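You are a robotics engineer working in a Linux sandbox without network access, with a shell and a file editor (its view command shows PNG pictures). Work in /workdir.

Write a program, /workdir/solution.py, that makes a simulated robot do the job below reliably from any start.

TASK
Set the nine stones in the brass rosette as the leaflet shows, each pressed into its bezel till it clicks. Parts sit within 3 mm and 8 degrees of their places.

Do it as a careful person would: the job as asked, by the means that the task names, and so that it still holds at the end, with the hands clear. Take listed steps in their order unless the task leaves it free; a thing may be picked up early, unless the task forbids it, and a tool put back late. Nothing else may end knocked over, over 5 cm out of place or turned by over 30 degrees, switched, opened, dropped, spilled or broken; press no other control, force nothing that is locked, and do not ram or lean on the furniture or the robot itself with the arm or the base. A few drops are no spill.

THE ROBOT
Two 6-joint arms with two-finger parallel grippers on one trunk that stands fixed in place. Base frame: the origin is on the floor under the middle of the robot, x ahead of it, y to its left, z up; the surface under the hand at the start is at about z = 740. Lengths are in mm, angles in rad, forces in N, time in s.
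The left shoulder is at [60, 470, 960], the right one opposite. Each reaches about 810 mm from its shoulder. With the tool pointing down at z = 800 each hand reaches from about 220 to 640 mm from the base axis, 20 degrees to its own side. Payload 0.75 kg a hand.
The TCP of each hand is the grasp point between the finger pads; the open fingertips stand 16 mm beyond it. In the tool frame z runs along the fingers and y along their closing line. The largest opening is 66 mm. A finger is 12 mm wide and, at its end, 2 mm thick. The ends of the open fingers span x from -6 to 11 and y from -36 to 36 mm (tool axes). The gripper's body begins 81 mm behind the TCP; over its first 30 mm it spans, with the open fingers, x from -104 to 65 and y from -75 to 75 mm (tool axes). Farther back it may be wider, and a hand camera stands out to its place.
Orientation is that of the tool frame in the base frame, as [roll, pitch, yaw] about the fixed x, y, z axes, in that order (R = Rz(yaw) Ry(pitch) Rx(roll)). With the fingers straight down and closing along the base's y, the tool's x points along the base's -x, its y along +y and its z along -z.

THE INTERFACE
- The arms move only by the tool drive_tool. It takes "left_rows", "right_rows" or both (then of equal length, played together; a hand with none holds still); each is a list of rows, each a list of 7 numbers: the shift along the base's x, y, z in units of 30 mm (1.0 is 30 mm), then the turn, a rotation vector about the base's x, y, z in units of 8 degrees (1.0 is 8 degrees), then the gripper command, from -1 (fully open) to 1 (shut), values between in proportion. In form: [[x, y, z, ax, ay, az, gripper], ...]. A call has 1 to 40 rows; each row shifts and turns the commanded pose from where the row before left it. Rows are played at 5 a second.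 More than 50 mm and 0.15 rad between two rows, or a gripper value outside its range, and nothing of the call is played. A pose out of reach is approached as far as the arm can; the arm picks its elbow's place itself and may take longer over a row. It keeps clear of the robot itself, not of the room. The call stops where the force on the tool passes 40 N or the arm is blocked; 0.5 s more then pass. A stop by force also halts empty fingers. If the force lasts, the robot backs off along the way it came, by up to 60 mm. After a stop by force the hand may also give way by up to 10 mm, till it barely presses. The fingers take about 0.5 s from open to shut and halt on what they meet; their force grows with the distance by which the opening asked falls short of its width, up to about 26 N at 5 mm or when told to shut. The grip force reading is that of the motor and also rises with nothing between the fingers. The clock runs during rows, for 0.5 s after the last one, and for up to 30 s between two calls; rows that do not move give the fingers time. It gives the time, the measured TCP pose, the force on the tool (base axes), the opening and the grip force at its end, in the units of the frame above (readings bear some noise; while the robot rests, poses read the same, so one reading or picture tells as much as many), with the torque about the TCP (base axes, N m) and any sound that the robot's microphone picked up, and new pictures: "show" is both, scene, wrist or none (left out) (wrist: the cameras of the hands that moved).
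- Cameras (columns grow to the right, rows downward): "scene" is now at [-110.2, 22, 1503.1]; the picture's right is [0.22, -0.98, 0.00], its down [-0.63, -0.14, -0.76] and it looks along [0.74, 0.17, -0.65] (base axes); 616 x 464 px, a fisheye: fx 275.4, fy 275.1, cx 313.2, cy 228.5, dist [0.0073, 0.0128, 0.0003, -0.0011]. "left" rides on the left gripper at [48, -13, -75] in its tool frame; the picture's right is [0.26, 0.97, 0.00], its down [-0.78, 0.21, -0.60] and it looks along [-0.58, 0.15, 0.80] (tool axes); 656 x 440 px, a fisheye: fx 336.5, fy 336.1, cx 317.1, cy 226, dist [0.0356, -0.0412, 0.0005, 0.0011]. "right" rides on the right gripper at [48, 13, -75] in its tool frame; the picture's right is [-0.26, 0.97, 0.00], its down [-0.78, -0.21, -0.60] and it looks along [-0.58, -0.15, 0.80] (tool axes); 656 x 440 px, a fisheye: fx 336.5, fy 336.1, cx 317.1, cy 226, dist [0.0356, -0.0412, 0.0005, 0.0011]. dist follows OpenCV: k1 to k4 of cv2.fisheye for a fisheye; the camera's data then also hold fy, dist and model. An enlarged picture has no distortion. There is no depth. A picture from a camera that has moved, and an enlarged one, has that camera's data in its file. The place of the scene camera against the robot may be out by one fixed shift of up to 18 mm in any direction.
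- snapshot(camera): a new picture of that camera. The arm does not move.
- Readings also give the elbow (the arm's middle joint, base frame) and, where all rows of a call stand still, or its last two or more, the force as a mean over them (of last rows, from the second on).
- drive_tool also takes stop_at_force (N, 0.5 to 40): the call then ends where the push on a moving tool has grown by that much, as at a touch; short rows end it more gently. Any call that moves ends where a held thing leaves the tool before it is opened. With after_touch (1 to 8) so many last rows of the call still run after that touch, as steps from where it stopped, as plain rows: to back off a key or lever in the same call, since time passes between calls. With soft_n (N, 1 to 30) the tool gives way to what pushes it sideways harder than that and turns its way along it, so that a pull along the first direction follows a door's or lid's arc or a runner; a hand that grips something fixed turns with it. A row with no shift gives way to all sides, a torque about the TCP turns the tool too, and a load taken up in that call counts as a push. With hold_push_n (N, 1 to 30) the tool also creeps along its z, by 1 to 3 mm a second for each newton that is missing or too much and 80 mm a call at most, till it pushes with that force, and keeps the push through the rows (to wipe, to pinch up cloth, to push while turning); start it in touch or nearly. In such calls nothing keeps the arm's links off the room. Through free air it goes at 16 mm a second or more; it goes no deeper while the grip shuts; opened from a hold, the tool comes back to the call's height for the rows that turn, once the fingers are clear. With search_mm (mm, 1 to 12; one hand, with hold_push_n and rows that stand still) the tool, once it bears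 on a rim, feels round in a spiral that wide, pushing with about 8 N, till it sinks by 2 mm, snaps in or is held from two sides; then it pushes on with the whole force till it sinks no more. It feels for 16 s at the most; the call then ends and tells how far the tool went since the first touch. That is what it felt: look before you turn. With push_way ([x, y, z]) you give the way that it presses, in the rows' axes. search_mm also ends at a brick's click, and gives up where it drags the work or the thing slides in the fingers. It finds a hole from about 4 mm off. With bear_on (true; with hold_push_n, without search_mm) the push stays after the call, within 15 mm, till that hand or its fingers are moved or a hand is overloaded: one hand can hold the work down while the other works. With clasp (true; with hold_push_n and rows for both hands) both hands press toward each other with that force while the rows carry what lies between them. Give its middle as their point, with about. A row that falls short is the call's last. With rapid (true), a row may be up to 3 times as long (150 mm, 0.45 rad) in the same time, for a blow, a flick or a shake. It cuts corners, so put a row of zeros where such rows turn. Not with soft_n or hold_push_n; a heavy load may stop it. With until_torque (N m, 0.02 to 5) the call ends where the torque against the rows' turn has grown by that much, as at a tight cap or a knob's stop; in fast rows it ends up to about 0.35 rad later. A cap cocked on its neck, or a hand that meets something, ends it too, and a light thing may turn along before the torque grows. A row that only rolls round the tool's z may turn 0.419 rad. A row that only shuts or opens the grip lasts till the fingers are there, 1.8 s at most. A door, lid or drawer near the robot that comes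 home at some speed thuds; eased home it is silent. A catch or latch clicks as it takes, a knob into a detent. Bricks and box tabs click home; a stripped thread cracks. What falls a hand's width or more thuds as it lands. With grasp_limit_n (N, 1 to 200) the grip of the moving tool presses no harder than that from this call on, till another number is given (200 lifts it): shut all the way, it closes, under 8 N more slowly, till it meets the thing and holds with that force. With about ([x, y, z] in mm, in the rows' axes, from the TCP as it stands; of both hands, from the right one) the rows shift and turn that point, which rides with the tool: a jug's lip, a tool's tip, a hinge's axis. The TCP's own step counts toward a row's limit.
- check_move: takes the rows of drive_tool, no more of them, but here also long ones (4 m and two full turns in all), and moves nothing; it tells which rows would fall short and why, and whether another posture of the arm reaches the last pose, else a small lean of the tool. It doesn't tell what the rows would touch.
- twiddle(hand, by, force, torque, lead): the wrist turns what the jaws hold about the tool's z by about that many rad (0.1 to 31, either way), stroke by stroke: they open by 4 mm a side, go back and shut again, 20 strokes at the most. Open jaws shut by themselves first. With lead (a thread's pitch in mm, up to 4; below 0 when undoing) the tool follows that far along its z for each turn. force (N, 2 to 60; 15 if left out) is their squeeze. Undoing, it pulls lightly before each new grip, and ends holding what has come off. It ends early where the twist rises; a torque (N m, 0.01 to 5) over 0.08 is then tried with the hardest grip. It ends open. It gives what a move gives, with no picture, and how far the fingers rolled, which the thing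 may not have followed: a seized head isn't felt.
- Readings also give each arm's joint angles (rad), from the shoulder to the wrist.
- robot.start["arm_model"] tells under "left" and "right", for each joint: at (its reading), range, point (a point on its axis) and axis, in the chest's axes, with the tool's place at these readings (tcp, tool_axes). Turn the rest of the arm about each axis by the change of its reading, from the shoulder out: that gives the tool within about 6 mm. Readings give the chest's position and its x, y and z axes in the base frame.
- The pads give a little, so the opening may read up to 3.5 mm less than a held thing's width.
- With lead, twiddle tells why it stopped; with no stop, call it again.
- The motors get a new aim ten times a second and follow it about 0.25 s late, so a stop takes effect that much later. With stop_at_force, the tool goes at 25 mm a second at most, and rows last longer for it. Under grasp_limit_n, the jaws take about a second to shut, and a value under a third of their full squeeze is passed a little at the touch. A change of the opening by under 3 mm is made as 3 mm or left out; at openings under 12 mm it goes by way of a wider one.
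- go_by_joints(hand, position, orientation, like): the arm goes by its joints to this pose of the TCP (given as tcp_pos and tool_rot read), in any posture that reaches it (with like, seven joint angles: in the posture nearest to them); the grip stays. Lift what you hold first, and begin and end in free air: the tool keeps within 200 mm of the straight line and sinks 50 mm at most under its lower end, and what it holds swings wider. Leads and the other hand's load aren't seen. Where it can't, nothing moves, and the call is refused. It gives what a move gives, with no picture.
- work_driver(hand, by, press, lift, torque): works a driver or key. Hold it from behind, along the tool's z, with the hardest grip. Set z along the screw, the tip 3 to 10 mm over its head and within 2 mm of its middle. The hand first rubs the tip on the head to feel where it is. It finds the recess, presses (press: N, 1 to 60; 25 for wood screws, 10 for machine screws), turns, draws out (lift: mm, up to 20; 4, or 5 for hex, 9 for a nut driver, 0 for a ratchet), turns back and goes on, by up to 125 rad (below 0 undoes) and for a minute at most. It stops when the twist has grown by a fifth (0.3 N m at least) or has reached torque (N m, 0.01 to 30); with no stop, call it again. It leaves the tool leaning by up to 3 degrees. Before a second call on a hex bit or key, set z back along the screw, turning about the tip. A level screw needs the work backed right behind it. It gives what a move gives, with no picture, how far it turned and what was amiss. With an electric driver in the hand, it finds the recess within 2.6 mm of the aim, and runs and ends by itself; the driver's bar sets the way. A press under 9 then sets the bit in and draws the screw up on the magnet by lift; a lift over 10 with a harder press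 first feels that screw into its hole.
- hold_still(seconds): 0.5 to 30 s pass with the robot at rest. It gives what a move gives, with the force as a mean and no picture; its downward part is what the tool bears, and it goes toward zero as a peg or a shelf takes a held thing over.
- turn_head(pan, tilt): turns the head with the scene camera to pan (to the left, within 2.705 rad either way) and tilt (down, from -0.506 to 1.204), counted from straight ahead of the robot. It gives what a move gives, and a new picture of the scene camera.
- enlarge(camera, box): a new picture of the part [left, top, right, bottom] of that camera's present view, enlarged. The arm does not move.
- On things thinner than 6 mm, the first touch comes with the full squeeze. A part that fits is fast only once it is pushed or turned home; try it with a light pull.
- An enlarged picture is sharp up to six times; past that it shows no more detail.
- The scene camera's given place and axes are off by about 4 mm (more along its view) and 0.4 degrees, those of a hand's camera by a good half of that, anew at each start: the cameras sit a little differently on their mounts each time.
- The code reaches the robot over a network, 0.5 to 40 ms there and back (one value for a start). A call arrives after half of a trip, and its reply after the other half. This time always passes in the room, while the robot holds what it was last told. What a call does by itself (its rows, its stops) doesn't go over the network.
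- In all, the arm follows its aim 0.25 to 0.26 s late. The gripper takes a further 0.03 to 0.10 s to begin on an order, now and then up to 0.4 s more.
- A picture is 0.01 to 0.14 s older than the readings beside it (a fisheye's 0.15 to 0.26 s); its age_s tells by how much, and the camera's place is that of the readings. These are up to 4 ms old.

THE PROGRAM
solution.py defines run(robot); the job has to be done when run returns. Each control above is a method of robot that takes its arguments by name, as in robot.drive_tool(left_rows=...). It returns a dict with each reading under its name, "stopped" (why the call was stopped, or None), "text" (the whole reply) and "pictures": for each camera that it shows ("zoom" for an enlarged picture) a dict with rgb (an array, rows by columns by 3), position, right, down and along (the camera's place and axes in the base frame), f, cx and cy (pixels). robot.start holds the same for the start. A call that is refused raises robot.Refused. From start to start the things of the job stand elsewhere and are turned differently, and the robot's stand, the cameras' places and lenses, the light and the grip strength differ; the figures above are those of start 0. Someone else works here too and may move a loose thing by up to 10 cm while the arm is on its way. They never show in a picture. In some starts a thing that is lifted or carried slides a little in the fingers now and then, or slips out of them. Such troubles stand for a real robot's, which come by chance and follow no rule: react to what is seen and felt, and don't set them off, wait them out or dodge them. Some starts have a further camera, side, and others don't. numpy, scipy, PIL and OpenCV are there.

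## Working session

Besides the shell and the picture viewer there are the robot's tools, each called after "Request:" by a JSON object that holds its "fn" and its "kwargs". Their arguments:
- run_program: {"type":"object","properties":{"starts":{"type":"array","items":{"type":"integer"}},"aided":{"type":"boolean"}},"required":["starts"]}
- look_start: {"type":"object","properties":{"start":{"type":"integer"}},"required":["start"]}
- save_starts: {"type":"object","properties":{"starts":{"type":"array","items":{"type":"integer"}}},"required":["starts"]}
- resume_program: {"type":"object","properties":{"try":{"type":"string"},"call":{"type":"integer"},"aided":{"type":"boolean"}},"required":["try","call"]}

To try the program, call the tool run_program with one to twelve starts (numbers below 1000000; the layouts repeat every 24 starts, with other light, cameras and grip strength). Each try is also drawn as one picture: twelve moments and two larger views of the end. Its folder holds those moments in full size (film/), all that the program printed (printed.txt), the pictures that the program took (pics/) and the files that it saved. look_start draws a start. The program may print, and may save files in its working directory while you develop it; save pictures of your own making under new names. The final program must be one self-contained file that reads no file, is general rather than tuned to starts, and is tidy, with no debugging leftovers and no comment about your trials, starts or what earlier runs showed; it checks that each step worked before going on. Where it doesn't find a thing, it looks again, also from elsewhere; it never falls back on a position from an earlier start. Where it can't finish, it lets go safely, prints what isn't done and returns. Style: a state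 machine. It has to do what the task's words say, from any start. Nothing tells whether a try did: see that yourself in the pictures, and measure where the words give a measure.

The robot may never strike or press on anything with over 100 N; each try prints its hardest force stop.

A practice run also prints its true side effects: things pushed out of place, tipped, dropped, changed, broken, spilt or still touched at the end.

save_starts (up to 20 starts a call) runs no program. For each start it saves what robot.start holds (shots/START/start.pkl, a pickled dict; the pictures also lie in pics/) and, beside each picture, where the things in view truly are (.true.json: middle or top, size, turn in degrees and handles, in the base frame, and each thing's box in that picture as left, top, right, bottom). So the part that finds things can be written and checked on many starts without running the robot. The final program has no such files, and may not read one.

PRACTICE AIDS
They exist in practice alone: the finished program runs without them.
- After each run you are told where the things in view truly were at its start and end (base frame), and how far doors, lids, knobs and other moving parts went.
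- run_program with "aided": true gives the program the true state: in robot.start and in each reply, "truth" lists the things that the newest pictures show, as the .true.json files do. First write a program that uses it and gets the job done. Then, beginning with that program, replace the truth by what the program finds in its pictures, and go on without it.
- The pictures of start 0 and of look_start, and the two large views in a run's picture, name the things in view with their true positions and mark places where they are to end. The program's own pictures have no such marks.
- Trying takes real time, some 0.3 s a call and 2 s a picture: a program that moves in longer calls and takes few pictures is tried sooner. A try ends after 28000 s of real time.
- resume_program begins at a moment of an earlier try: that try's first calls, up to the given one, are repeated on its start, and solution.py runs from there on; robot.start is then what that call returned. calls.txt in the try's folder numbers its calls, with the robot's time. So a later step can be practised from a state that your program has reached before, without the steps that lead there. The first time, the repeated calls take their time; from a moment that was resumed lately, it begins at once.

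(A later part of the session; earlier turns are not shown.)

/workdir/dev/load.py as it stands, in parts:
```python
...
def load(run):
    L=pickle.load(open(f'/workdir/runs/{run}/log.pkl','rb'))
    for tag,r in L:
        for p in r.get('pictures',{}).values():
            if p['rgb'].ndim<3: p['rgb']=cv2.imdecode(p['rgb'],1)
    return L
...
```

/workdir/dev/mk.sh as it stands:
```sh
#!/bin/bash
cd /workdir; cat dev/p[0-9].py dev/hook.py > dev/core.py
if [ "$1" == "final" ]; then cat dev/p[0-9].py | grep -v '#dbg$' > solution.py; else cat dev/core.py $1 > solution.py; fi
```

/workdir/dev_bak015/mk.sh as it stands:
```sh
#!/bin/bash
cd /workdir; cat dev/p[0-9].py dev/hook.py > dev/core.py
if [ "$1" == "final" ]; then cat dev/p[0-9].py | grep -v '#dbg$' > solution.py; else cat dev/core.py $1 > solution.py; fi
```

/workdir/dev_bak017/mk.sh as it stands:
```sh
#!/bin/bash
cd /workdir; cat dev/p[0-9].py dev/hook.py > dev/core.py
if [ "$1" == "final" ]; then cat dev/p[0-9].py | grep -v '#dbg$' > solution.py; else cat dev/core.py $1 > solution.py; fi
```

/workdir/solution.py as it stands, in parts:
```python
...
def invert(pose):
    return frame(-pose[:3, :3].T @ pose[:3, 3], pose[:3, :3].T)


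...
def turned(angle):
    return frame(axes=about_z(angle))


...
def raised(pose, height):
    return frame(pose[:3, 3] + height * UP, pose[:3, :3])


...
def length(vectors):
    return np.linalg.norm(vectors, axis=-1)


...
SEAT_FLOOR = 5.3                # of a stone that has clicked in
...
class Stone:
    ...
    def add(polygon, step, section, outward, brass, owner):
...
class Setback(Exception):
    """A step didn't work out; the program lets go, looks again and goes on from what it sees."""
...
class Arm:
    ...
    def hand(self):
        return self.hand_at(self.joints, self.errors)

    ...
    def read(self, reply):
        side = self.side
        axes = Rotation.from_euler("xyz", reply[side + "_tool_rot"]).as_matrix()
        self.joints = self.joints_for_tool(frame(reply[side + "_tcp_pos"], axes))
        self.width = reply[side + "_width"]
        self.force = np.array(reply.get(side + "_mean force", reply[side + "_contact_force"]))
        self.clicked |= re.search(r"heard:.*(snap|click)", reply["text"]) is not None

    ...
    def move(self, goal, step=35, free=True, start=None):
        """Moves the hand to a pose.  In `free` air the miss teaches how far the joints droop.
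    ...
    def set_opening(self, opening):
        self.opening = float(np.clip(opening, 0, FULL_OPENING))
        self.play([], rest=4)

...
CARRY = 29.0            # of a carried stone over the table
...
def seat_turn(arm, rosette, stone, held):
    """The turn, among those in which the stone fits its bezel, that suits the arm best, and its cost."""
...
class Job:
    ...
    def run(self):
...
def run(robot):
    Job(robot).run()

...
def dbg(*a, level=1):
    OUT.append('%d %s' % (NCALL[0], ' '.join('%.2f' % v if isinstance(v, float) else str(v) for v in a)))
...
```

View /workdir/runs/019_start32/film.png

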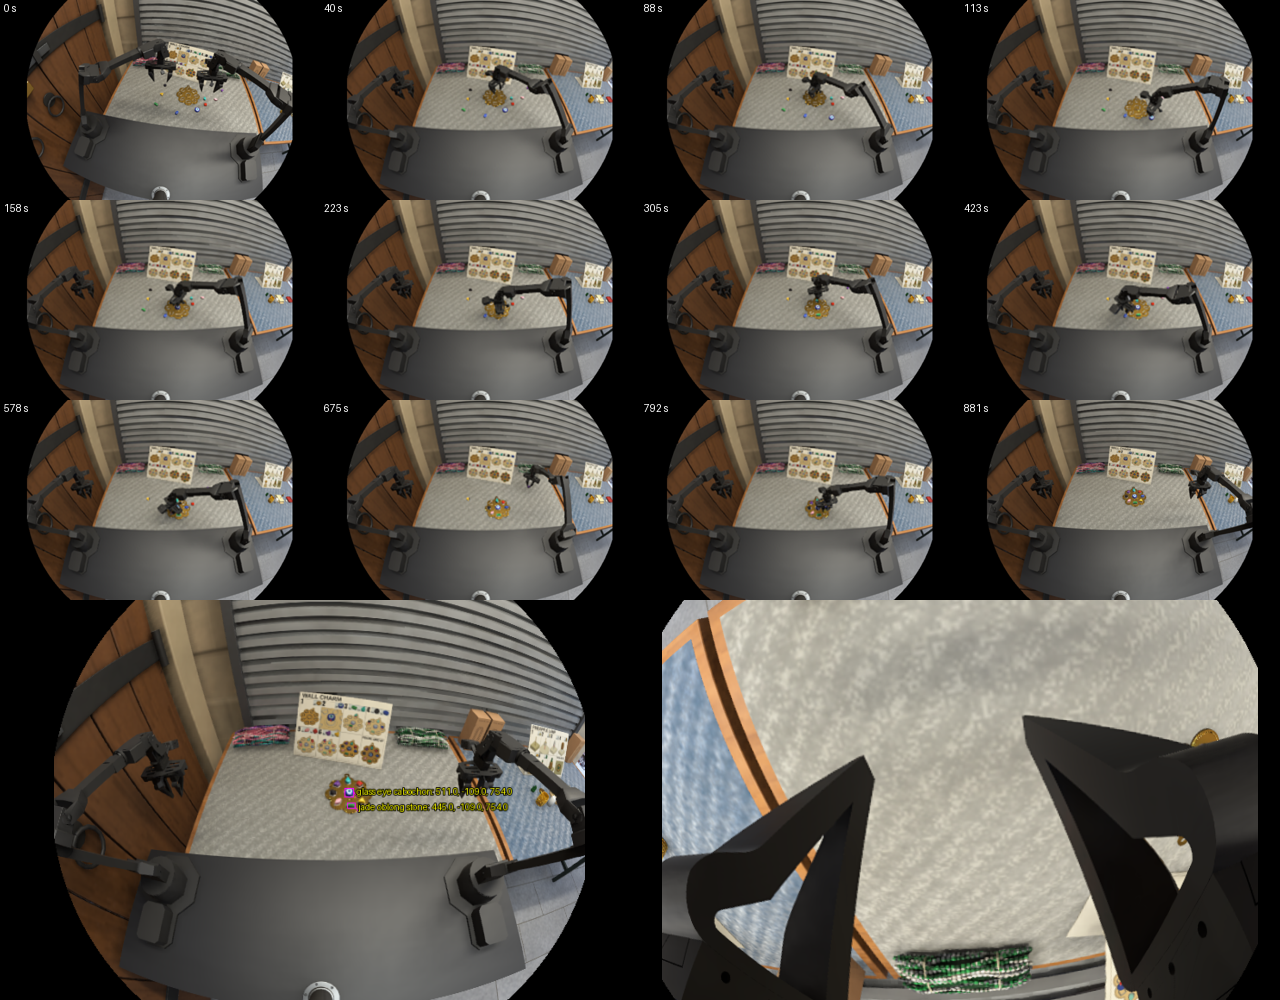

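```bash
cd /workdir; ls runs/019_start32/pics | head -8; ls runs/019_start32/film; ls shots; ls pics 2>/dev/null | head -40; cat dev/p2.py
```

```text
000_left.json
000_left.png
000_right.json
000_right.png
000_scene.json
000_scene.png
001_scene.json
001_scene.png
00_0s.png
01_40s.png
02_88s.png
03_113s.png
04_158s.png
05_223s.png
06_305s.png
07_423s.png
08_578s.png
09_675s.png
10_792s.png
11_881s.png
0
1
10
11
2
3
4
5
6
7
8
9
a.png
b.png
show.png

# ---------------------------------------------------------------- vision

CHROMA_AXES = np.array([[1, -1, 0], [1, 1, -2]]) / np.sqrt([[2], [6]])
AREA_X, AREA_Y = np.arange(190, 780.0, 2), np.arange(-520, 520.0, 2)    # of the table, where things are sought
AREA = with_z(np.stack(np.meshgrid(AREA_X, AREA_Y), -1), TABLE)

# How far a thing may be from where it is expected, along and about its axes.
FAR = (20, 20, 20, 0.05, 0.05, 0.1)
NEAR = (5, 5, 2, 0.002, 0.002, 0.01)
CLOSE = (2, 2, 2, 0.001, 0.001, 0.003)
FLAT = (20, 20, 0.1, 1e-4, 1e-4, 0.1)
STANDING = (20, 20, 1, 0.002, 0.002, 1)
ASKEW = (20, 20, 1, 0.2, 0.2, 1)
GRIPPED = (3, 3, 0.03, 0.001, 0.001, 0.3)


def ramp(values, low, high):
    return np.clip((values - low) / (high - low), 0, 1).astype(np.float32)


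def sample(image, pixels, outside=0):
    pixels = pixels.astype(np.float32)
    return cv2.remap(image, pixels[..., 0], pixels[..., 1], cv2.INTER_LINEAR,
                     borderMode=cv2.BORDER_CONSTANT, borderValue=outside)


def blur(image, sigma):
    return cv2.GaussianBlur(image, (0, 0), sigma)


def camera_of(picture):
    axes = np.array([picture["right"], picture["down"], picture["along"]]).T
    return frame(picture["position"], Rotation.from_matrix(axes).as_matrix())


class View:
    """An enlarged picture, with the place of its camera in the world."""

    def __init__(self, picture, camera):
        self.camera = camera
        self.focal = picture["f"]
        self.middle = np.array([picture["cx"], picture["cy"]])
        self.raw = blur(picture["rgb"].astype(np.float32), 0.7)
        some = self.raw[::4, ::4].reshape(-1, 3)
        grey = some[(length(np.log(some + 10) @ CHROMA_AXES.T) < 0.35) & (some.min(1) > 55) & (some.max(1) < 235)]
        white = np.median(grey, 0) if len(grey) > 300 else np.full(3, 128.0)
        self.rgb = self.raw * (white.mean() / white).astype(np.float32)
        logs = np.log(self.rgb + 10)
        self.chroma = logs @ CHROMA_AXES.T.astype(np.float32)
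        self.light = logs.mean(2) - np.float32(np.log(white.mean() + 10))

    @cached_property
    def brass(self):
        red, green, blue = self.rgb.transpose(2, 0, 1)
        yellow = (np.minimum(red, 1.3 * green) - blue) / (red + 12)
        return np.maximum(ramp(yellow, 0, 0.5), ramp(self.raw[..., :2].min(2), 225, 250))

    @cached_property
    def black(self):
        """Where the gripper is in the way."""
        dark = ((self.light < -0.6) & (self.brass < 0.4)).astype(np.uint8)
        return cv2.dilate(cv2.morphologyEx(dark, cv2.MORPH_OPEN, np.ones((9, 9))), np.ones((7, 7)))

    @cached_property
    def ridges(self):
        """Sharp edges, as vectors at twice the angle of their normals."""
        across, down = (cv2.Sobel(self.raw, cv2.CV_32F, *order) / 8 for order in ((1, 0), (0, 1)))
        doubled = np.stack([np.sum(across ** 2 - down ** 2, 2), np.sum(2 * across * down, 2)], -1)
        size = length(doubled) + 1e-6
        contrast = np.sqrt(size) / (length(self.raw) + 30)
        return doubled * (ramp(contrast - blur(contrast, 3), 0.002, 0.015) / size)[..., None]

    def likeness(self, stone):
        """How much each pixel has the stone's colour, from 0 to 1."""
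        strength = length(self.chroma)
        if stone.hue is None:
            return ramp(self.light, -0.45, -0.85) * ramp(strength, 0.35, 0.2)
        hue = np.arctan2(self.chroma[..., 1], self.chroma[..., 0])
        return (ramp(abs(wrap(hue - stone.hue * DEG)), 36 * DEG, 18 * DEG)
                * ramp(strength, 0.25 * stone.chroma, 0.55 * stone.chroma)
                * ramp(strength, 3.0 * stone.chroma, 2.2 * stone.chroma))

    def pixels(self, pose, points):
        local = apply(invert(self.camera) @ pose, points)
        return self.middle + self.focal * local[..., :2] / np.maximum(local[..., 2:], 5)

    def ray(self, pixel):
        return self.camera[:3, :3] @ np.r_[(pixel - self.middle) / self.focal, 1]

    def scale(self, pose):
        """Pixels to the mm at this frame."""
        return self.focal / max((invert(self.camera) @ pose)[2, 3], 20)

    def lowered(self, stone, drop):
        """A stone's pose moved down along the line of sight, on which a picture tells its place least well."""
        sight = apply(stone, 8 * UP) - self.camera[:3, 3]
        return frame(stone[:3, 3] - sight * drop / sight[2], stone[:3, :3])

    def cover(self, solids, margin):
        """Mask of what these convex solids, given as (frame, corners), hide."""
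        mask = np.zeros(self.light.shape, np.uint8)
        for pose, corners in solids:
            hull = cv2.convexHull(np.int32(self.pixels(pose, corners)))
            cv2.fillConvexPoly(mask, hull, 1)
            cv2.polylines(mask, [hull], True, 1, int(2 * margin * self.scale(pose)) + 1)
        return mask

    def map(self, image, pose, xs, ys, z):
        """The image as it lies on a plane of this frame; rows go with y, columns with x."""
        return sample(image, self.pixels(pose, with_z(np.stack(np.meshgrid(xs, ys), -1), z)))


@dataclass
class Fit:
    pose: np.ndarray
    share: float    # of the model's visible edges that the picture bears out
    count: int      # of those edges


def best_offsets(response, offsets):
    """Place and height of the peak in each row."""
    at = np.clip(response.argmax(1), 1, len(offsets) - 2)
    before, peak, after = (response[np.arange(len(at)), at + k] for k in (-1, 0, 1))
    fine = np.clip(0.5 * (before - after) / np.minimum(before - 2 * peak + after, -1e-6), -1, 1)
    return offsets[at] + (offsets[1] - offsets[0]) * fine, peak


def search_lines(pixels, normals, reach):
    offsets = np.linspace(-reach, reach, 2 * int(min(2 * reach, 20)) + 1)
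    return offsets, pixels[:, None] + normals[:, None] * offsets[:, None]


def fit_edges(view, pose, measure, reaches, prior, spread):
    """Moves a pose till the edges that `measure` finds within each reach (in pixels) lie on the model's.

    `spread` tells how far the result may be expected from `prior`, along and about that frame's axes.
    """
    stiffness = 1 / np.asarray(spread, float) ** 2
    for reach in reaches:
        points, normals, offsets, weights, visible = measure(pose, reach)
        goals = np.sum(view.pixels(pose, points) * normals, 1) + offsets
        tolerance = max(0.7, reach / 4)
        for loosen in (3, 1.5, 1, 1):
            to_camera = invert(view.camera) @ pose
            local = apply(to_camera, points)
            errors = np.sum(view.pixels(pose, points) * normals, 1) - goals
            pull = np.c_[normals, -np.sum(normals * local[:, :2], 1) / local[:, 2]] @ to_camera[:3, :3]
            pull *= view.focal / np.maximum(local[:, 2:], 5)
            slopes = np.c_[pull, np.cross(points, pull)]
            trust = weights * visible / (1 + (errors / tolerance / loosen) ** 2) ** 2 / tolerance ** 2
            normal_matrix = slopes.T @ (slopes * trust[:, None]) + np.diag(stiffness)
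            gradient = slopes.T @ (trust * errors) + stiffness * to_vector(invert(prior) @ pose)
            pose = pose @ from_vector(-np.linalg.solve(normal_matrix, gradient))
    count = int(np.sum(visible & (weights > 0.2) & (abs(errors) < 1.2)))
    return Fit(pose, count / max(visible.sum(), 1), count)


def outline_kernel(polygon, size, inner, outer):
    """Correlation kernel that answers to this polygon's boundary."""
    mask = np.zeros((size, size), np.uint8)
    cv2.fillPoly(mask, [np.int32((polygon + (size - 1) / 2) * 16)], 255, cv2.LINE_AA, 4)
    mask = mask.astype(np.float32) / 255
    return blur(mask, inner) - blur(mask, outer)


def best_match(image, kernel):
    """Height and place, from the image's middle, of the highest correlation."""
    scores = cv2.matchTemplate(image, kernel, cv2.TM_CCORR)
    _, peak, _, place = cv2.minMaxLoc(scores)
    return peak, np.array(place) - (np.array(scores.shape[::-1]) - 1) / 2


def search_rosette(view, guess, shift, turn, heights=(0,)):
    """The rosette's rough pose by its scalloped outline, within `shift` and `turn` of the guess."""
    contrast = (2 * view.brass - 1) * (1 - view.black)
    grid = np.arange(-110 - shift, 110 + shift + 1.0, 2)
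    maps = [view.map(contrast, guess, grid, grid, PLATE_TOP + height) for height in heights]
    found = []
    for angle in np.linspace(-turn, turn, 2 * int(turn / (2 * DEG)) + 1):
        kernel = outline_kernel(PLATE @ about_z(angle)[:2, :2].T / 2, 111, 0.7, 3.5)
        for image, height in zip(maps, heights):
            peak, place = best_match(image, kernel)
            found.append((peak, guess @ frame([*2 * place, height], about_z(angle))))
    return max(found, key=lambda match: match[0])[1]


def fit_rosette(view, guess, spread, reach, filled=(), solids=()):
    """Fits the rosette's rims and outline.  `filled` bezels hold their stones; `solids` may hide parts."""
    wanted = ~np.isin(EDGE_OWNERS, [STONES.index(stone) for stone in filled])
    sections, outward, brass_side = EDGE_SECTIONS[wanted], EDGE_NORMALS[wanted], EDGE_BRASS[wanted]
    middles = sections.mean(1)

    def measure(pose, reach):
        hidden = view.black | view.cover([*solids, *((pose @ stone.seat, stone.corners) for stone in filled)], 0.4)
        here = view.pixels(pose, middles)
        tangents = view.pixels(pose, middles + 0.1 * np.cross(UP, outward)) - here
        normals = tangents[:, ::-1] * [-1, 1] / np.maximum(length(tangents), 1e-9)[:, None]
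        normals *= np.sign(np.sum((view.pixels(pose, middles + outward) - here) * normals, 1))[:, None]
        outermost = np.einsum("nkj,nj->nk", view.pixels(pose, sections), normals).argmax(1)
        points = sections[np.arange(len(sections)), outermost]
        pixels = view.pixels(pose, points)
        offsets, lines = search_lines(pixels, normals, reach)
        step = normals[:, None] * max(1, reach / 8)
        response = (sample(view.brass, lines + step) - sample(view.brass, lines - step)) * brass_side[:, None]
        found, strength = best_offsets(response * (sample(hidden, lines, 1) == 0), offsets)
        return points, normals, found, ramp(strength, 0.12, 0.45), sample(hidden, pixels[None], 1)[0] == 0

    reaches = [max(reach * view.scale(guess) * 0.65 ** k, 2.5) for k in range(7)]
    return fit_edges(view, guess, measure, reaches, guess, spread)


def silhouette(view, pose, corners):
    """Points on the outline of a convex solid, with their outward normals in the picture."""
    pixels = view.pixels(pose, corners)
    hull = cv2.convexHull(pixels.astype(np.float32), returnPoints=False)[:, 0]
    side, share = divide(pixels[hull], max(1.5, 0.5 * view.scale(pose)))
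    return between(corners[hull], side, share), side_normals(pixels[hull])[side]


def colour_steps(view, pose, points, normals, reach):
    """Offset and strength of the sharpest change of colour across each point."""
    offsets, lines = search_lines(view.pixels(pose, points), normals, reach)
    step = normals[:, None] * max(1, reach / 8)
    outer, inner = sample(view.raw, lines + step), sample(view.raw, lines - step)
    response = length(outer - inner) / (length(outer + inner) + 60)
    found, strength = best_offsets(response * np.exp(-0.5 * (offsets / reach) ** 2), offsets)
    return found, ramp(strength, 0.01, 0.07)


def within(view, pixels):
    return np.all((pixels > 4) & (pixels < np.array(view.light.shape[::-1]) - 5), 1)


def stone_edges(view, stone, pose):
    """A stone's outline and, if it is a cut one, the creases round its girdle and its top."""
    points, normals = silhouette(view, pose, stone.corners)
    if stone.domed:
        return points, normals
    side, share = divide(stone.outline, 0.8)
    flat, facing = between(stone.outline, side, share), side_normals(stone.outline)[side]
    girdle, top = with_z(flat, GIRDLE), with_z(flat * TOP_SHARE, CROWN)
    facets = with_z(facing * (CROWN - GIRDLE), (1 - TOP_SHARE) * np.sum(flat * facing, 1))
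    toward = (invert(pose) @ view.camera)[:3, 3] - girdle
    shown = np.r_[np.sum(toward[:, :2] * facing, 1) > 0.2 * length(toward),
                  np.sum(toward * facets, 1) > 0.2 * length(toward) * length(facets)]
    creases, along = np.r_[girdle, top][shown], with_z(np.r_[facing, facing][shown][:, ::-1] * [-1, 1], 0)
    tangents = view.pixels(pose, creases + 0.1 * along) - view.pixels(pose, creases)
    return np.r_[points, creases], np.r_[normals, tangents[:, ::-1] * [-1, 1] / length(tangents)[:, None]]


def fit_stone(view, stone, guess, spread, reach, hidden=None):
    """Fits a stone's edges, starting within `reach` mm of them."""
    def measure(pose, reach):
        points, normals = stone_edges(view, stone, pose)
        pixels = view.pixels(pose, points)
        visible = within(view, pixels)
        if hidden is not None:
            visible &= sample(hidden, pixels[None], 1)[0] == 0
        return (points, normals, *colour_steps(view, pose, points, normals, reach), visible)

    reaches = [max(reach * view.scale(guess) * 0.7 ** k, 2.5) for k in range(6)]
    return fit_edges(view, guess, measure, reaches, guess, spread)


def stone_kernel(view, stone, pose, middle, cell, half):
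    """Correlation kernel for a stone's colour and for the ridges of its edges."""
    hull = cv2.convexHull(np.float32(view.pixels(pose, stone.corners)))[:, 0]
    points, normals = stone_edges(view, stone, pose)
    places = np.clip(np.rint((view.pixels(pose, points) - middle) / cell).astype(int) + half, 0, 2 * half)
    ridges = np.zeros((2 * half + 1, 2 * half + 1, 2), np.float32)
    ridges[places[:, 1], places[:, 0]] = np.c_[normals[:, 0] ** 2 - normals[:, 1] ** 2, 2 * normals.prod(1)]
    return np.dstack([outline_kernel((hull - middle) / cell, 2 * half + 1, 0.8, 3.0), 2.5 * blur(ridges, 1.0)])


def search_stone(view, stone, guess, shift, spread, turn=np.pi, hidden=None):
    """Finds a stone within `shift` mm and `turn` of the guess."""
    grain = 0.7
    cell = grain * view.scale(guess)
    likeness = view.likeness(stone)
    layers = blur(np.dstack([likeness, view.ridges * np.float32(cell / 3)]), 0.5 * cell)
    middle = view.pixels(guess, 8 * UP)
    half = int((stone.radius + 14) / grain)
    grid = np.arange(-half - int(shift / grain), half + int(shift / grain) + 1) * cell
    patch = sample(layers, middle + np.stack(np.meshgrid(grid, grid), -1))
    turn = min(turn, np.pi / stone.symmetry)
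    angles = np.linspace(-turn, turn, 2 * int(turn / (5 * DEG)) + 1) if turn > 5 * DEG else np.zeros(1)
    matches = [best_match(patch, stone_kernel(view, stone, guess @ turned(angle), middle, cell, half))
               for angle in angles]
    peaks = np.array([peak for peak, _ in matches])
    eye = apply(invert(guess), view.camera[:3, 3])
    fits = []
    for _ in range(3):
        best = peaks.argmax()
        if peaks[best] <= 0:
            break
        peaks[abs(wrap(angles - angles[best], 2 * np.pi / stone.symmetry)) < 17 * DEG] = 0
        ray = guess[:3, :3].T @ view.ray(middle + matches[best][1] * cell)
        spot = (eye + ray * (8 - eye[2]) / ray[2])[:2]
        fit = fit_stone(view, stone, guess @ frame([*spot, 0], about_z(angles[best])), spread, 2.0, hidden)
        inside = view.cover([(fit.pose, stone.corners)], 0) > 0
        if inside.any() and likeness[inside].mean() > 0.25:
            fits.append(fit)
    return max(fits, key=lambda fit: fit.share, default=Fit(guess, 0.0, 0))


def fit_fingers(view, opening):
    """Fits the ends of both fingers in a view whose camera is placed in the hand's frame."""
    def measure(pose, reach):
        points, normals = (np.concatenate(part) for part in
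                           zip(*(silhouette(view, pose, finger(opening, side)) for side in (-1, 1))))
        pixels = view.pixels(pose, points)
        offsets, lines = search_lines(pixels, normals, reach)
        step = normals[:, None] * max(1, reach / 8)
        found, strength = best_offsets(sample(view.light, lines + step) - sample(view.light, lines - step), offsets)
        return points, normals, found, ramp(strength, 0.05, 0.25), within(view, pixels) & (points[:, 2] < 15.5)

    return fit_edges(view, np.eye(4), measure, (40, 30, 20, 12, 7, 4, 3, 3), np.eye(4), (3, 3, 3, 1e-4, 1e-4, 1e-4))


def find_leaflet(view, behind):
    """The frame at the middle of the leaflet's foot, a long step from table to paper; x points behind it."""
    xs, ys = np.arange(-100, 200.0, 3), np.arange(-420, 420.0, 6)
    found = []
    for angle in np.arange(-30, 31, 2) * DEG:
        origin = on_table(behind, angle)
        light = view.map(view.light, origin, xs, ys, 0)
        step = np.clip(np.roll(light, -2, 1) - np.roll(light, 2, 1), -0.2, 0.2)
        step = cv2.blur(step, (1, int(LEAFLET_WIDTH / 6)))[:, 3:-3] - 2e-4 * xs[3:-3]
        row, column = np.unravel_index(step.argmax(), step.shape)
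        found.append((step[row, column], origin @ frame([xs[3 + column], ys[row], 0])))
    return max(found, key=lambda match: match[0])[1]


def find_blobs(view, stone, allowed):
    """Spots in the allowed part of AREA that have this stone's colour and size, the likeliest first."""
    cell = AREA_X[1] - AREA_X[0]
    likeness = view.map(blur(view.likeness(stone), 0.7), on_table((0, 0)), AREA_X, AREA_Y, 9) * allowed
    size = np.sqrt(cv2.contourArea(np.float32(stone.outline)) / np.pi) / cell
    score = blur(likeness, 0.7 * size) - 2 * cv2.blur(likeness, (int(7 * size) | 1,) * 2)
    spots = []
    while len(spots) < 3 and score.max() > 0.1:
        row, column = np.unravel_index(score.argmax(), score.shape)
        spots.append(AREA[row, column, :2])
        cv2.circle(score, (int(column), int(row)), int(28 / cell), 0, -1)
    return spots
```

```bash
cd /workdir; cat > dev/t18.py <<'E'
import cv2,glob,numpy as np
ims=[]
for r in ['019_start31','019_start32','019_start33','019_start34','019_start35','016_start28','016_start29','016_start30','015_start1','015_start2','016_start3','014_start0']:
    f=sorted(glob.glob(f'runs/{r}/film/11_*.png'))[0]
    im=cv2.imread(f)
    if not ims: print(im.shape)
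    h,w=im.shape[:2]
    ims.append(cv2.resize(im[int(h*.14):int(h*.46),int(w*.3):int(w*.7)],(492,296),interpolation=cv2.INTER_CUBIC))
cv2.imwrite('pics/leaflets.png',np.vstack([np.hstack(ims[i:i+3]) for i in range(0,12,3)]))
E
python3 dev/t18.py; ls runs/00[1-4]*/pics | head -60
```

```text
(400, 640, 3)
runs/002_start1/pics:
000_left.json
000_left.png
000_right.json
000_right.png
000_scene.json
000_scene.png
000_side.json
000_side.png

runs/003_start0/pics:
000_left.json
000_left.png
000_right.json
000_right.png
000_scene.json
000_scene.png
001_left.json
001_left.png
002_right.json
002_right.png
004_scene.json
004_scene.png
005_zoom.json
005_zoom.png
006_zoom.json
006_zoom.png
007_zoom.json
007_zoom.png
008_left.json
008_left.png
009_zoom.json
009_zoom.png
010_left.json
010_left.png
012_zoom.json
012_zoom.png
013_left.json
013_left.png
014_left.json
014_left.png
015_left.json
015_left.png
016_left.json
016_left.png
018_left.json
018_left.png
019_left.json
019_left.png
020_left.json
020_left.png

runs/004_start0/pics:
000_left.json
000_left.png
000_right.json
000_right.png
000_scene.json
000_scene.png
004_scene.json
```

View /workdir/pics/leaflets.png

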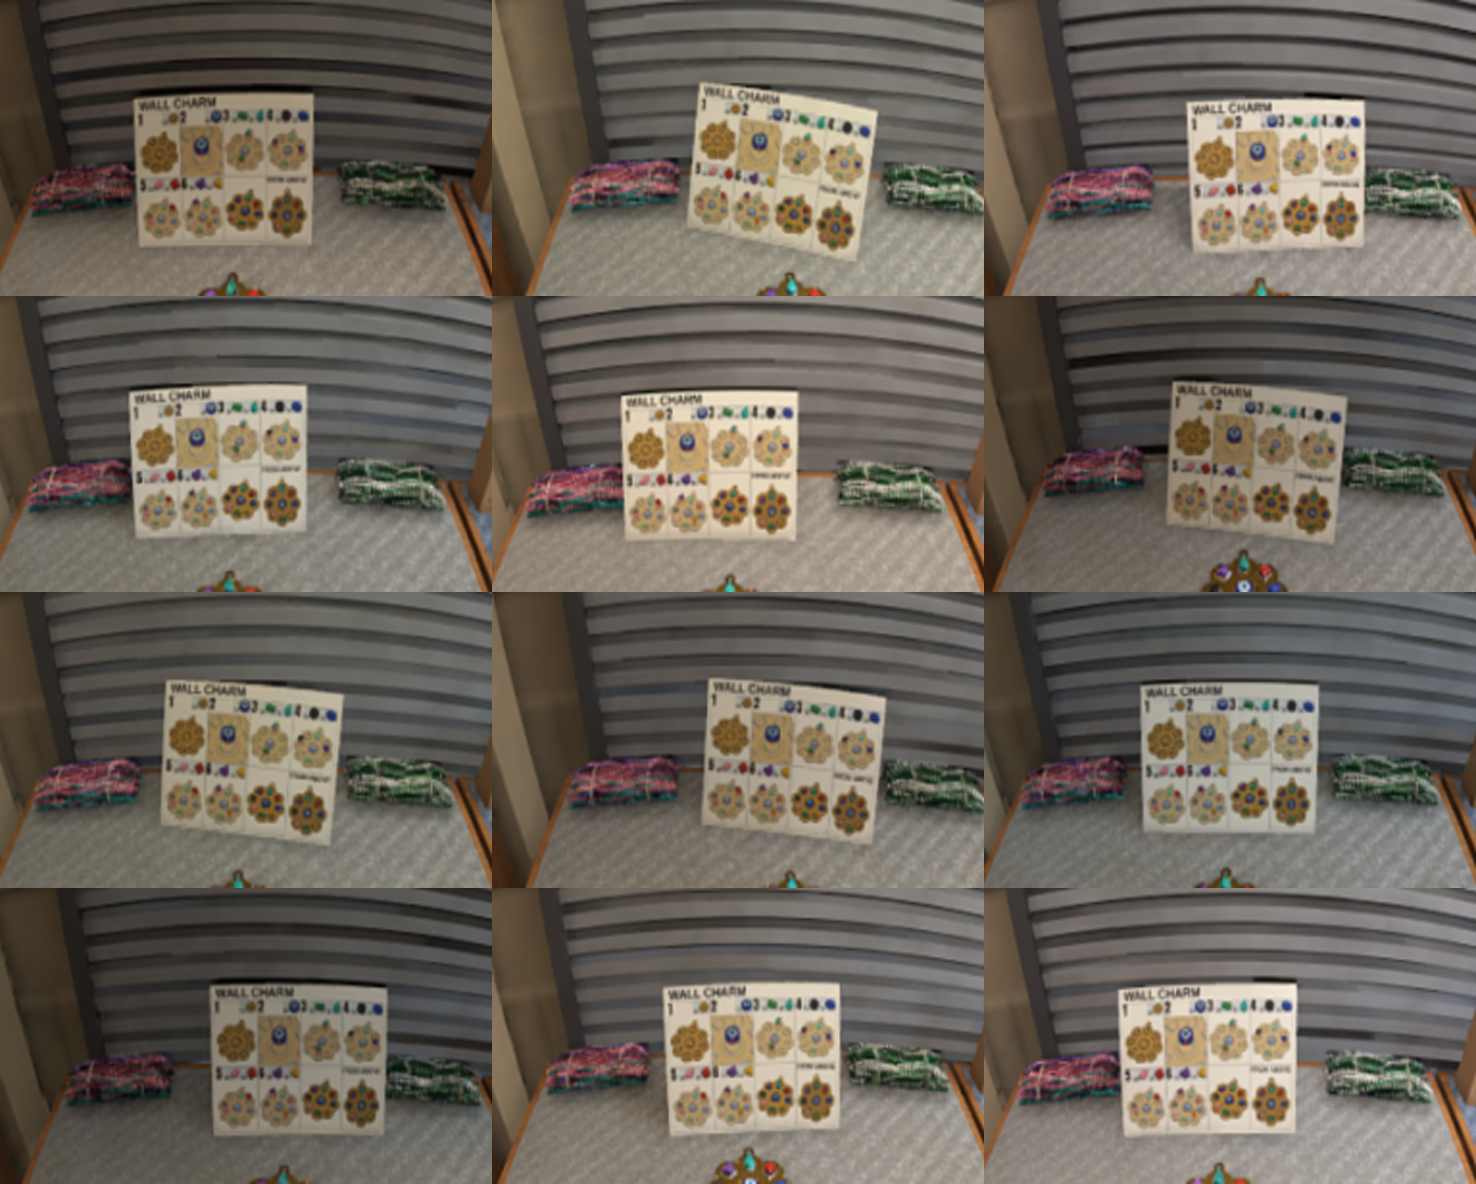

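```bash
cd /workdir; for d in runs/01[4-9]*; do grep -B3 -A1 -E "SETBACK.*(left the tool|slid in)" $d/dbg.txt 2>/dev/null | grep -E "SETBACK|held" | grep -v TEXT| cut -c1-130 | sed "s|^|$(basename $d) |" ; done | grep -B1 SETBACK | grep -v "^--" | tail -50
```

```text
014_start1 171 SETBACK the left arm was stopped: stopped in row 5 (left hand): the held thing left the tool; the commanded pose is now the me
014_start1 191 SETBACK the left arm was stopped: stopped in row 5 (left hand): the held thing left the tool; the commanded pose is now the me
014_start3 114 SETBACK the right arm was stopped: stopped in row 6 (right hand): the held thing left the tool; the commanded pose is now the 
015_start1 386   held 0.81 [-0.53  0.16 -0.03  0.05 -0.01  0.39] 22.10
015_start1 386 SETBACK the onyx hexagon has slid in the fingers
015_start1 567   held 0.66 [-0.9  -0.15 -0.   -0.    0.01  0.11] 16.60
015_start1 567 SETBACK the rose quartz marquise has slid in the fingers
015_start1 784   held 0.63 [-0.34  0.52 -0.01 -0.02 -0.02  0.02] 18.90
015_start1 784 SETBACK the amethyst trapeze has slid in the fingers
015_start1 881   held 0.36 [ 0.38  0.05 -0.   -0.    0.    1.87] 22.70
015_start1 881 SETBACK the citrine triangle has slid in the fingers
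015_start1 919   held 0.37 [ 0.09 -0.72 -0.    0.    0.    0.77] 22.70
015_start1 919 SETBACK the citrine triangle has slid in the fingers
015_start1 1012 SETBACK the left arm was stopped: stopped in row 6 (left hand): the held thing left the tool; the commanded pose is now the m
015_start2 85 SETBACK the left arm was stopped: stopped in row 9 (left hand): the held thing left the tool; the commanded pose is now the mea
015_start3 97 SETBACK the right arm was stopped: stopped in row 5 (right hand): the held thing left the tool; the commanded pose is now the m
016_start28 75 SETBACK the right arm was stopped: stopped in row 5 (right hand): the held thing left the tool; the commanded pose is now the m
016_start28 701   held 0.77 [ 0.9   0.46 -0.01  0.01 -0.01  1.24] 25.90
016_start28 701 SETBACK the amethyst trapeze has slid in the fingers
016_start28 880 SETBACK the right arm was stopped: stopped in row 6 (right hand): the held thing left the tool; the commanded pose is now the 
016_start28 905 SETBACK the right arm was stopped: stopped in row 5 (right hand): the held thing left the tool; the commanded pose is now the 
016_start3 893 SETBACK the right arm was stopped: stopped in row 8 (right hand): the held thing left the tool; the commanded pose is now the 
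016_start3 917 SETBACK the right arm was stopped: stopped in row 6 (right hand): the held thing left the tool; the commanded pose is now the 
016_start30 976 SETBACK the right arm was stopped: stopped in row 8 (right hand): the held thing left the tool; the commanded pose is now the 
016_start30 997 SETBACK the right arm was stopped: stopped in row 7 (right hand): the held thing left the tool; the commanded pose is now the 
019_start32 493   held 0.44 [-0.93  0.12 -0.   -0.   -0.   -2.9 ] 16.50
019_start32 493 SETBACK the rose quartz marquise has slid in the fingers
019_start33 582   held 0.66 [-0.4  -0.56 -0.01  0.01 -0.01  0.03] 18.90
019_start33 582 SETBACK the amethyst trapeze has slid in the fingers
019_start34 675   held 0.62 [-0.56  0.54 -0.01 -0.02 -0.01  0.21] 18.70
019_start34 675 SETBACK the amethyst trapeze has slid in the fingers
019_start7 599   held 0.32 [ 0.36  0.05  0.    0.01 -0.    2.67] 20.90
019_start7 599 SETBACK the carnelian square has slid in the fingers
019_start7 639   held 0.39 [ 0.35  0.58 -0.    0.01 -0.    0.42] 20.90
019_start7 639 SETBACK the carnelian square has slid in the fingers
```

```bash
cd /workdir; cat > dev/e4.py <<'E'

class Dropper(Job):
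    dropped = set()
    def insert(self):
        arm, stone = self.worker, self.stone
        if stone in self.dropped: return super().insert()
        self.dropped.add(stone)
        rng = np.random.default_rng(int(abs(self.robot.start['left_tcp_pos'][0]) * 10) + len(self.dropped))
        seat = self.scene.rosette @ stone.seat @ turned(seat_turn(arm, self.scene.rosette, stone, self.load.pose)[1])
        goal = raised(seat, CARRY - SEAT_FLOOR) @ invert(self.load.pose)
        way = arm.hand[:3, 3] - goal[:3, 3]; way[2] = 0
        back = rng.choice([rng.uniform(0, 6), rng.uniform(6, 70), rng.uniform(6, 70)])
        goal[:3, 3] += way / length(way) * back
        arm.clicked = False
        arm.move(goal, step=25)
        o = arm.opening
        arm.set_opening(arm.width + 12); arm.set_opening(0)
        dbg('DROPPED', stone.name, back, (arm.hand @ self.load.pose)[:3, 3], arm.width)
        raise Setback('dropped the %s %.0f before its seat' % (stone.name, back))

def experiment(robot):
    Dropper(robot).run()
E
dev/mk.sh dev/e4.py; python3 -c "import ast;ast.parse(open('solution.py').read())"
```

```text
(no output)
```

Request:
{"fn": "run_program", "kwargs": {"starts": [35,33]}}

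```text
start 35: the program ran to its end; ended at 840 s after 598 calls; force stops 0; side effects: none; picture: runs/020_start35/film.png
truly, at the start (base frame, mm): turquoise drop stone middle [414.0, 275.0, 748.0], turned -147.0 degrees; carnelian square stone middle [367.0, -126.0, 749.0], turned -158.0 degrees; lapis oval stone middle [291.0, 6.0, 749.0], turned -160.0 degrees; citrine triangle stone middle [414.0, 345.0, 749.0], turned 11.0 degrees; jade oblong stone middle [500.0, -105.0, 749.0], turned 159.0 degrees; rose quartz marquise stone middle [573.0, -219.0, 749.0], turned 32.0 degrees; onyx hexagon stone middle [342.0, 82.0, 749.0], turned -62.0 degrees; amethyst trapeze stone middle [477.0, 200.0, 748.0], turned -82.0 degrees; glass eye cabochon middle [586.0, 240.0, 749.0], turned 116.0 degrees; brass rosette middle [520.0, 40.0, 745.0], turned -90.0 degrees
truly, at the end (base frame, mm): turquoise drop stone middle [414.0, 275.0, 748.0], turned -147.0 degrees; carnelian square stone middle [367.0, -126.0, 749.0], turned -158.0 degrees; lapis oval stone middle [291.0, 6.0, 749.0], turned -160.0 degrees; citrine triangle stone middle [414.0, 345.0, 749.0], turned 11.0 degrees; jade oblong stone middle [295.0, 170.0, 748.0], turned 82.0 degrees; rose quartz marquise stone middle [573.0, -219.0, 749.0], turned 32.0 degrees; onyx hexagon stone middle [342.0, 82.0, 749.0], turned -62.0 degrees; amethyst trapeze stone middle [519.0, 294.0, 748.0], turned -71.0 degrees; glass eye cabochon middle [445.0, 158.0, 754.0], turned 90.0 degrees; brass rosette middle [455.0, 158.0, 745.0], turned -90.0 degrees
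Setback: dropped the glass eye 57 before its seat
Setback: dropped the jade oblong 2 before its seat
Setback: the jade oblong hasn't clicked
Setback: the jade oblong isn't where it was
Setback: the jade oblong isn't where it was
Setback: the jade oblong isn't where it was
Setback: the jade oblong isn't where it was
Setback: the jade oblong isn't where it was
Setback: the jade oblong isn't where it was
Setback: the jade oblong isn't where it was
Setback: the jade oblong isn't where it was
Setback: the jade oblong isn't where it was
Setback: the jade oblong isn't where it was
Setback: the jade oblong isn't where it was
Setback: the jade oblong isn't where it was
Not set: jade oblong, turquoise drop, onyx hexagon, lapis oval, rose quartz marquise, carnelian square, amethyst trapeze, citrine triangle.
The rosette lies 134 mm from where it lay at first.

start 33: the program ran to its end; ended at 558 s after 450 calls; force stops 0; side effects: none; picture: runs/020_start33/film.png
truly, at the start (base frame, mm): turquoise drop stone middle [488.0, 131.0, 748.0], turned -154.0 degrees; carnelian square stone middle [589.0, -287.0, 749.0], turned -111.0 degrees; lapis oval stone middle [283.0, -176.0, 749.0], turned -21.0 degrees; citrine triangle stone middle [252.0, 27.0, 749.0], turned 82.0 degrees; jade oblong stone middle [350.0, 36.0, 749.0], turned -54.0 degrees; rose quartz marquise stone middle [367.0, -117.0, 749.0], turned -3.0 degrees; onyx hexagon stone middle [543.0, 263.0, 749.0], turned 87.0 degrees; amethyst trapeze stone middle [348.0, -283.0, 748.0], turned 131.0 degrees; glass eye cabochon middle [675.0, 184.0, 749.0], turned -9.0 degrees; brass rosette middle [520.0, -60.0, 745.0], turned -90.0 degrees
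truly, at the end (base frame, mm): turquoise drop stone middle [488.0, 131.0, 748.0], turned -154.0 degrees; carnelian square stone middle [589.0, -287.0, 749.0], turned -111.0 degrees; lapis oval stone middle [283.0, -176.0, 749.0], turned -21.0 degrees; citrine triangle stone middle [252.0, 27.0, 749.0], turned 82.0 degrees; jade oblong stone middle [356.0, -182.0, 748.0], turned -104.0 degrees; rose quartz marquise stone middle [367.0, -117.0, 749.0], turned -3.0 degrees; onyx hexagon stone middle [543.0, 263.0, 749.0], turned 87.0 degrees; amethyst trapeze stone middle [348.0, -283.0, 748.0], turned 131.0 degrees; glass eye cabochon middle [483.0, -219.0, 754.0], turned -69.0 degrees; brass rosette middle [493.0, -219.0, 745.0], turned -90.0 degrees
Setback: the left arm was stopped: stopped in row 10 (left hand): the held thing left the tool; the commanded pose is now the measured one
Setback: dropped the glass eye 1 before its seat
Setback: the right arm was stopped: stopped in row 5 (right hand): the held thing left the tool; the commanded pose is now the measured one
Setback: dropped the jade oblong 30 before its seat
Setback: the jade oblong isn't where it was
Setback: the jade oblong isn't where it was
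Setback: the jade oblong isn't where it was
Setback: the jade oblong isn't where it was
Setback: the jade oblong isn't where it was
Setback: the jade oblong isn't where it was
Setback: the jade oblong isn't where it was
Setback: the jade oblong isn't where it was
Setback: the jade oblong isn't where it was
Setback: the jade oblong isn't where it was
Setback: the jade oblong isn't where it was
Setback: the jade oblong isn't where it was
Setback: the jade oblong isn't where it was
Setback: the jade oblong isn't where it was
Setback: the jade oblong isn't where it was
Setback: the jade oblong isn't where it was
Setback: the jade oblong isn't where it was
Setback: the jade oblong isn't where it was
Setback: the jade oblong isn't where it was
Setback: the jade oblong isn't where it was
Setback: the jade oblong isn't where it was
Setback: the jade oblong isn't where it was
Setback: the jade oblong isn't where it was
Setback: the jade oblong isn't where it was
Not set: jade oblong, turquoise drop, onyx hexagon, lapis oval, rose quartz marquise, carnelian square, amethyst trapeze, citrine triangle.
The rosette lies 161 mm from where it lay at first.
```

```bash
cd /workdir; for r in 020_start35 020_start33; do echo == $r; awk '/DROPPED jade/{f=1} f' runs/$r/dbg.txt | grep -vE "creep|learn|TEXT" | head -62 | cut -c1-150; done; cat dev/show.py
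```

```text
== 020_start35
266 DROPPED jade oblong 2.21 [371.7  147.32 774.31] 0.00
266 SETBACK dropped the jade oblong 2 before its seat
266 == RECOVER jade oblong
270 == SURVEY jade oblong
271 == DECIDE jade oblong
271 == SEARCH jade oblong
273 stray jade oblong 0.63 195 [368.96 148.95 746.47  -2.28   1.3  -22.18]
273 stray jade oblong 0.63 195 [368.96 148.95 746.47  -2.27   1.29 -22.18]
274 == DECIDE jade oblong
274 == SHIFT jade oblong
274 shift left 0.00 [285. 135.]
274 take left risk 0.03 width 16.00 q [ 0.77  0.64  1.65  0.02  0.88 -1.12]
276   stone 0.65 216 [-1.82 -0.45  2.84  2.92  4.04  0.25]
278   stone 0.60 197 [-0.11  1.44  3.69  3.39  3.69  0.14]
286 at grip [ 0.44 -0.21  0.37] [0.1 0.6 2.3]
287 gripped 15.80 of 16.00 [ 0.57 -0.83  1.37]
297 down [ 1.19 -2.07  4.62] [ 0.2 -0.4  1.8]
299 == SURVEY jade oblong
303 scene jade oblong 0.62 [288.95 140.25 740.02  -0.27  -0.76 -25.34]
303 == DECIDE jade oblong
303 == SEARCH jade oblong
305 stray jade oblong 0.00 0 [371.17 149.83 747.     0.     0.     0.  ]
307 stray jade oblong 0.00 0 [371.17 149.83 747.     0.     0.     0.  ]
307 stray jade oblong 0.45 150 [289.25 142.06 741.94   0.11   0.01 -28.57]
310 stray jade oblong 0.00 0 [371.17 149.83 747.     0.     0.     0.  ]
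312 stray jade oblong 0.00 0 [371.17 149.83 747.     0.     0.     0.  ]
312 stray jade oblong 0.54 154 [288.53 140.32 743.78  -0.01  -0.01 -29.64]
318 stray jade oblong 0.00 0 [371.17 149.83 747.     0.     0.     0.  ]
318 stray jade oblong 0.41 116 [290.18 138.18 739.     0.    -0.02 -12.27]
320 stray jade oblong 0.00 0 [371.17 149.83 747.     0.     0.     0.  ]
324 stray jade oblong 0.00 0 [371.17 149.83 747.     0.     0.     0.  ]
331 stray jade oblong 0.00 0 [371.17 149.83 747.     0.     0.     0.  ]
331 stray jade oblong 0.49 89 [289.35 140.98 740.33  -0.01  -0.03 -29.94]
333 stray jade oblong 0.00 0 [371.17 149.83 747.     0.     0.     0.  ]
335 stray jade oblong 0.00 0 [371.17 149.83 747.     0.     0.     0.  ]
335 stray jade oblong 0.52 57 [287.51 141.18 740.15   0.    -0.   -29.52]
337 stray jade oblong 0.00 0 [371.17 149.83 747.     0.     0.     0.  ]
337 stray jade oblong 0.64 133 [289.84 141.36 741.31   0.03  -0.03 -31.97]
338 == DECIDE jade oblong
338 == PICK jade oblong
338 take left risk 0.03 width 16.00 q [ 0.93  0.54  1.87  0.02  0.76 -1.14]
340   stone 0.59 195 [-1.23 -1.45  2.88 -0.    0.07  1.6 ]
342   stone 0.59 195 [-0.46  0.81  3.09  0.03  0.08  0.09]
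351 at grip [0.25 0.44 0.2 ] [ 0.6 -0.1  2.1]
352 gripped 15.80 of 16.00 [ 0.43 -0.69  1.67]
353   first 0.51 [ 0.42 -0.84 -0.    0.    0.   -2.1 ]
355   held 0.48 [-0.05  0.14  0.01  0.   -0.01  0.06] 15.80
355 == INSERT jade oblong
357   held 0.44 [ 0.14 -0.09  0.01  0.01  0.03  1.07] 15.80
357   rosette 0.68 165 [ 0.42 -0.36  0.3  -0.13 -0.07  0.03]
365   held 0.45 [ 0.04  0.03  0.01 -0.    0.03 -0.2 ] 15.80
365   rosette 0.66 140 [-0.62  0.35 -0.51 -0.04 -0.   -0.05]
369 OFFSET [-0.75  0.5   5.76 -0.36 -0.29  0.05] overhang 0.91 [ 1.1 -0.1  1.4]
376 OFFSET [ 0.15 -0.86  0.96 -0.46 -0.41 -0.24] overhang 0.88 [-0.6  1.   5.9]
378 == PRESS jade oblong
379   rosette 0.71 226 [-0.23  0.22  0.04 -0.02  0.01 -0.09]
392 touch [0.11 0.25 0.24]
393 press 12 [-0.03  0.3   0.32] [-2.85  2.97 16.15] False
394 press 17 [-0.06  0.35  0.31] [-3.02  3.24 18.95] False
395 press 22 [-0.2   0.33  0.29] [-4.17  4.93 25.12] False
396 press 26 [-0.23  0.4   0.28] [-5.48  6.13 30.38] False
397 press 30 [-0.36  0.44  0.37] [-6.73  6.92 36.17] False
== 020_start33
276 DROPPED jade oblong 30.45 [ 404.54 -181.14  773.89] 0.00
276 SETBACK dropped the jade oblong 30 before its seat
276 == RECOVER jade oblong
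280 == SURVEY jade oblong
282 scene jade oblong 0.78 [ 353.34 -174.31  740.     -0.16    1.2   -14.98]
282 == DECIDE jade oblong
282 == PICK jade oblong
282 take right risk 0.03 width 16.00 q [ 0.8   0.57  1.83 -0.06  0.73 -0.51]
284   stone 0.45 148 [-0.77 -0.4   2.11 -0.05  0.01  0.63]
284 SETBACK the jade oblong isn't where it was
284 == RECOVER jade oblong
287 == SURVEY jade oblong
289 scene jade oblong 0.78 [ 353.37 -174.27  740.      0.06    1.22  -15.04]
289 == DECIDE jade oblong
289 == PICK jade oblong
289 take right risk 0.03 width 16.00 q [ 0.8   0.57  1.83 -0.06  0.73 -0.5 ]
291   stone 0.44 144 [-0.84 -0.27  1.9  -0.04  0.02  0.77]
291 SETBACK the jade oblong isn't where it was
291 == RECOVER jade oblong
294 == SURVEY jade oblong
296 scene jade oblong 0.78 [ 353.46 -174.36  740.     -0.48    1.23  -14.32]
296 == DECIDE jade oblong
296 == PICK jade oblong
296 take right risk 0.03 width 16.00 q [ 0.8   0.57  1.83 -0.06  0.73 -0.52]
298   stone 0.46 150 [-0.94 -0.33  1.9  -0.03  0.02  0.05]
298 SETBACK the jade oblong isn't where it was
298 == RECOVER jade oblong
301 == SURVEY jade oblong
303 scene jade oblong 0.79 [ 353.44 -174.36  740.01   -0.49    1.23  -14.33]
303 == DECIDE jade oblong
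303 == PICK jade oblong
303 take right risk 0.03 width 16.00 q [ 0.8   0.57  1.83 -0.06  0.73 -0.52]
305   stone 0.42 132 [-1.09 -0.83  2.97 -0.    0.03  0.  ]
305 SETBACK the jade oblong isn't where it was
305 == RECOVER jade oblong
308 == SURVEY jade oblong
310 scene jade oblong 0.77 [ 353.33 -174.3   740.     -0.22    1.21  -15.02]
310 == DECIDE jade oblong
310 == PICK jade oblong
310 take right risk 0.03 width 16.00 q [ 0.8   0.57  1.83 -0.06  0.73 -0.5 ]
312   stone 0.42 131 [-0.94 -0.67  2.85 -0.    0.03  0.75]
312 SETBACK the jade oblong isn't where it was
312 == RECOVER jade oblong
315 == SURVEY jade oblong
317 scene jade oblong 0.78 [ 353.49 -174.38  740.     -0.45    1.19  -14.06]
317 == DECIDE jade oblong
317 == PICK jade oblong
317 take right risk 0.03 width 16.00 q [ 0.8   0.57  1.83 -0.06  0.73 -0.52]
319   stone 0.42 131 [-1.04 -0.55  3.02 -0.    0.03 -0.3 ]
319 SETBACK the jade oblong isn't where it was
319 == RECOVER jade oblong
322 == SURVEY jade oblong
324 scene jade oblong 0.78 [ 353.37 -174.29  740.      0.08    1.2   -15.13]
324 == DECIDE jade oblong
324 == PICK jade oblong
324 take right risk 0.03 width 16.00 q [ 0.8   0.57  1.83 -0.06  0.73 -0.5 ]
326   stone 0.41 128 [-0.87 -0.7   2.95 -0.    0.03  0.91]
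326 SETBACK the jade oblong isn't where it was
326 == RECOVER jade oblong
329 == SURVEY jade oblong
331 scene jade oblong 0.79 [ 353.48 -174.37  740.     -0.49    1.21  -14.23]
331 == DECIDE jade oblong
"""show.py RUN call... : draws the fits kept at these calls"""
import sys, json, glob; sys.path.insert(0,"/workdir/dev")
from core import *
from PIL import Image
BY={s.name:s for s in STONES}
def rundir(r): return r if r.startswith('runs/') else glob.glob('runs/%s*'%r)[0]
import functools
@functools.cache
def logof(d): return pickle.load(open(d+'/log.pkl','rb'))
def picture(d,call):
    calls=[i for i,l in enumerate(logof(d)['log']) if l[0]=='enlarge']; k=max(i for i,c in enumerate(calls) if c<=call)
    f=sorted(glob.glob(d+'/pics/*_zoom.png'),key=lambda n:int(n.split('/')[-1].split('_')[0]))[k]; p=json.load(open(f[:-4]+'.json')); p['rgb']=np.array(Image.open(f).convert('RGB')); return p
def keeps(d): return logof(d)['keep']
def dots(im,px,c):
    for x,y in px: cv2.circle(im,(int(x*16),int(y*16)),12,c,-1,cv2.LINE_AA,4)
def draw(im,v,k,pose=None,c=None):
    pose=k['pose'] if pose is None else pose
    if k['kind']=='rosette': dots(im,v.pixels(pose,EDGE_SECTIONS[:,1]),c or (255,0,255))
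    else: dots(im,v.pixels(pose,stone_edges(v,BY[k['stone']],pose)[0]),c or (255,0,0))
def sheet(ims,nc,name='pics/show.png',w=1500):
    h,ww=ims[0].shape[:2]; ims=[cv2.resize(i,(ww,h)) for i in ims]
    while len(ims)%nc: ims.append(ims[0]*0)
    g=np.vstack([np.hstack(ims[i:i+nc]) for i in range(0,len(ims),nc)]); s=min(1,w/g.shape[1]); Image.fromarray(cv2.resize(g,None,fx=s,fy=s,interpolation=cv2.INTER_AREA)).save(name)
if __name__=='__main__':
    d=rundir(sys.argv[1]); K=keeps(d); ims=[]
    for c in map(int,sys.argv[2:]):
        p=picture(d,c); im=p['rgb'].copy()
        for k in K:
            if k['call']==c: draw(im,View(p,k['camera']),k)
        cv2.putText(im,str(c),(5,25),0,.8,(255,255,255),2); ims.append(im)
    sheet(ims,min(len(ims),3) if len(ims)!=4 else 2)
```

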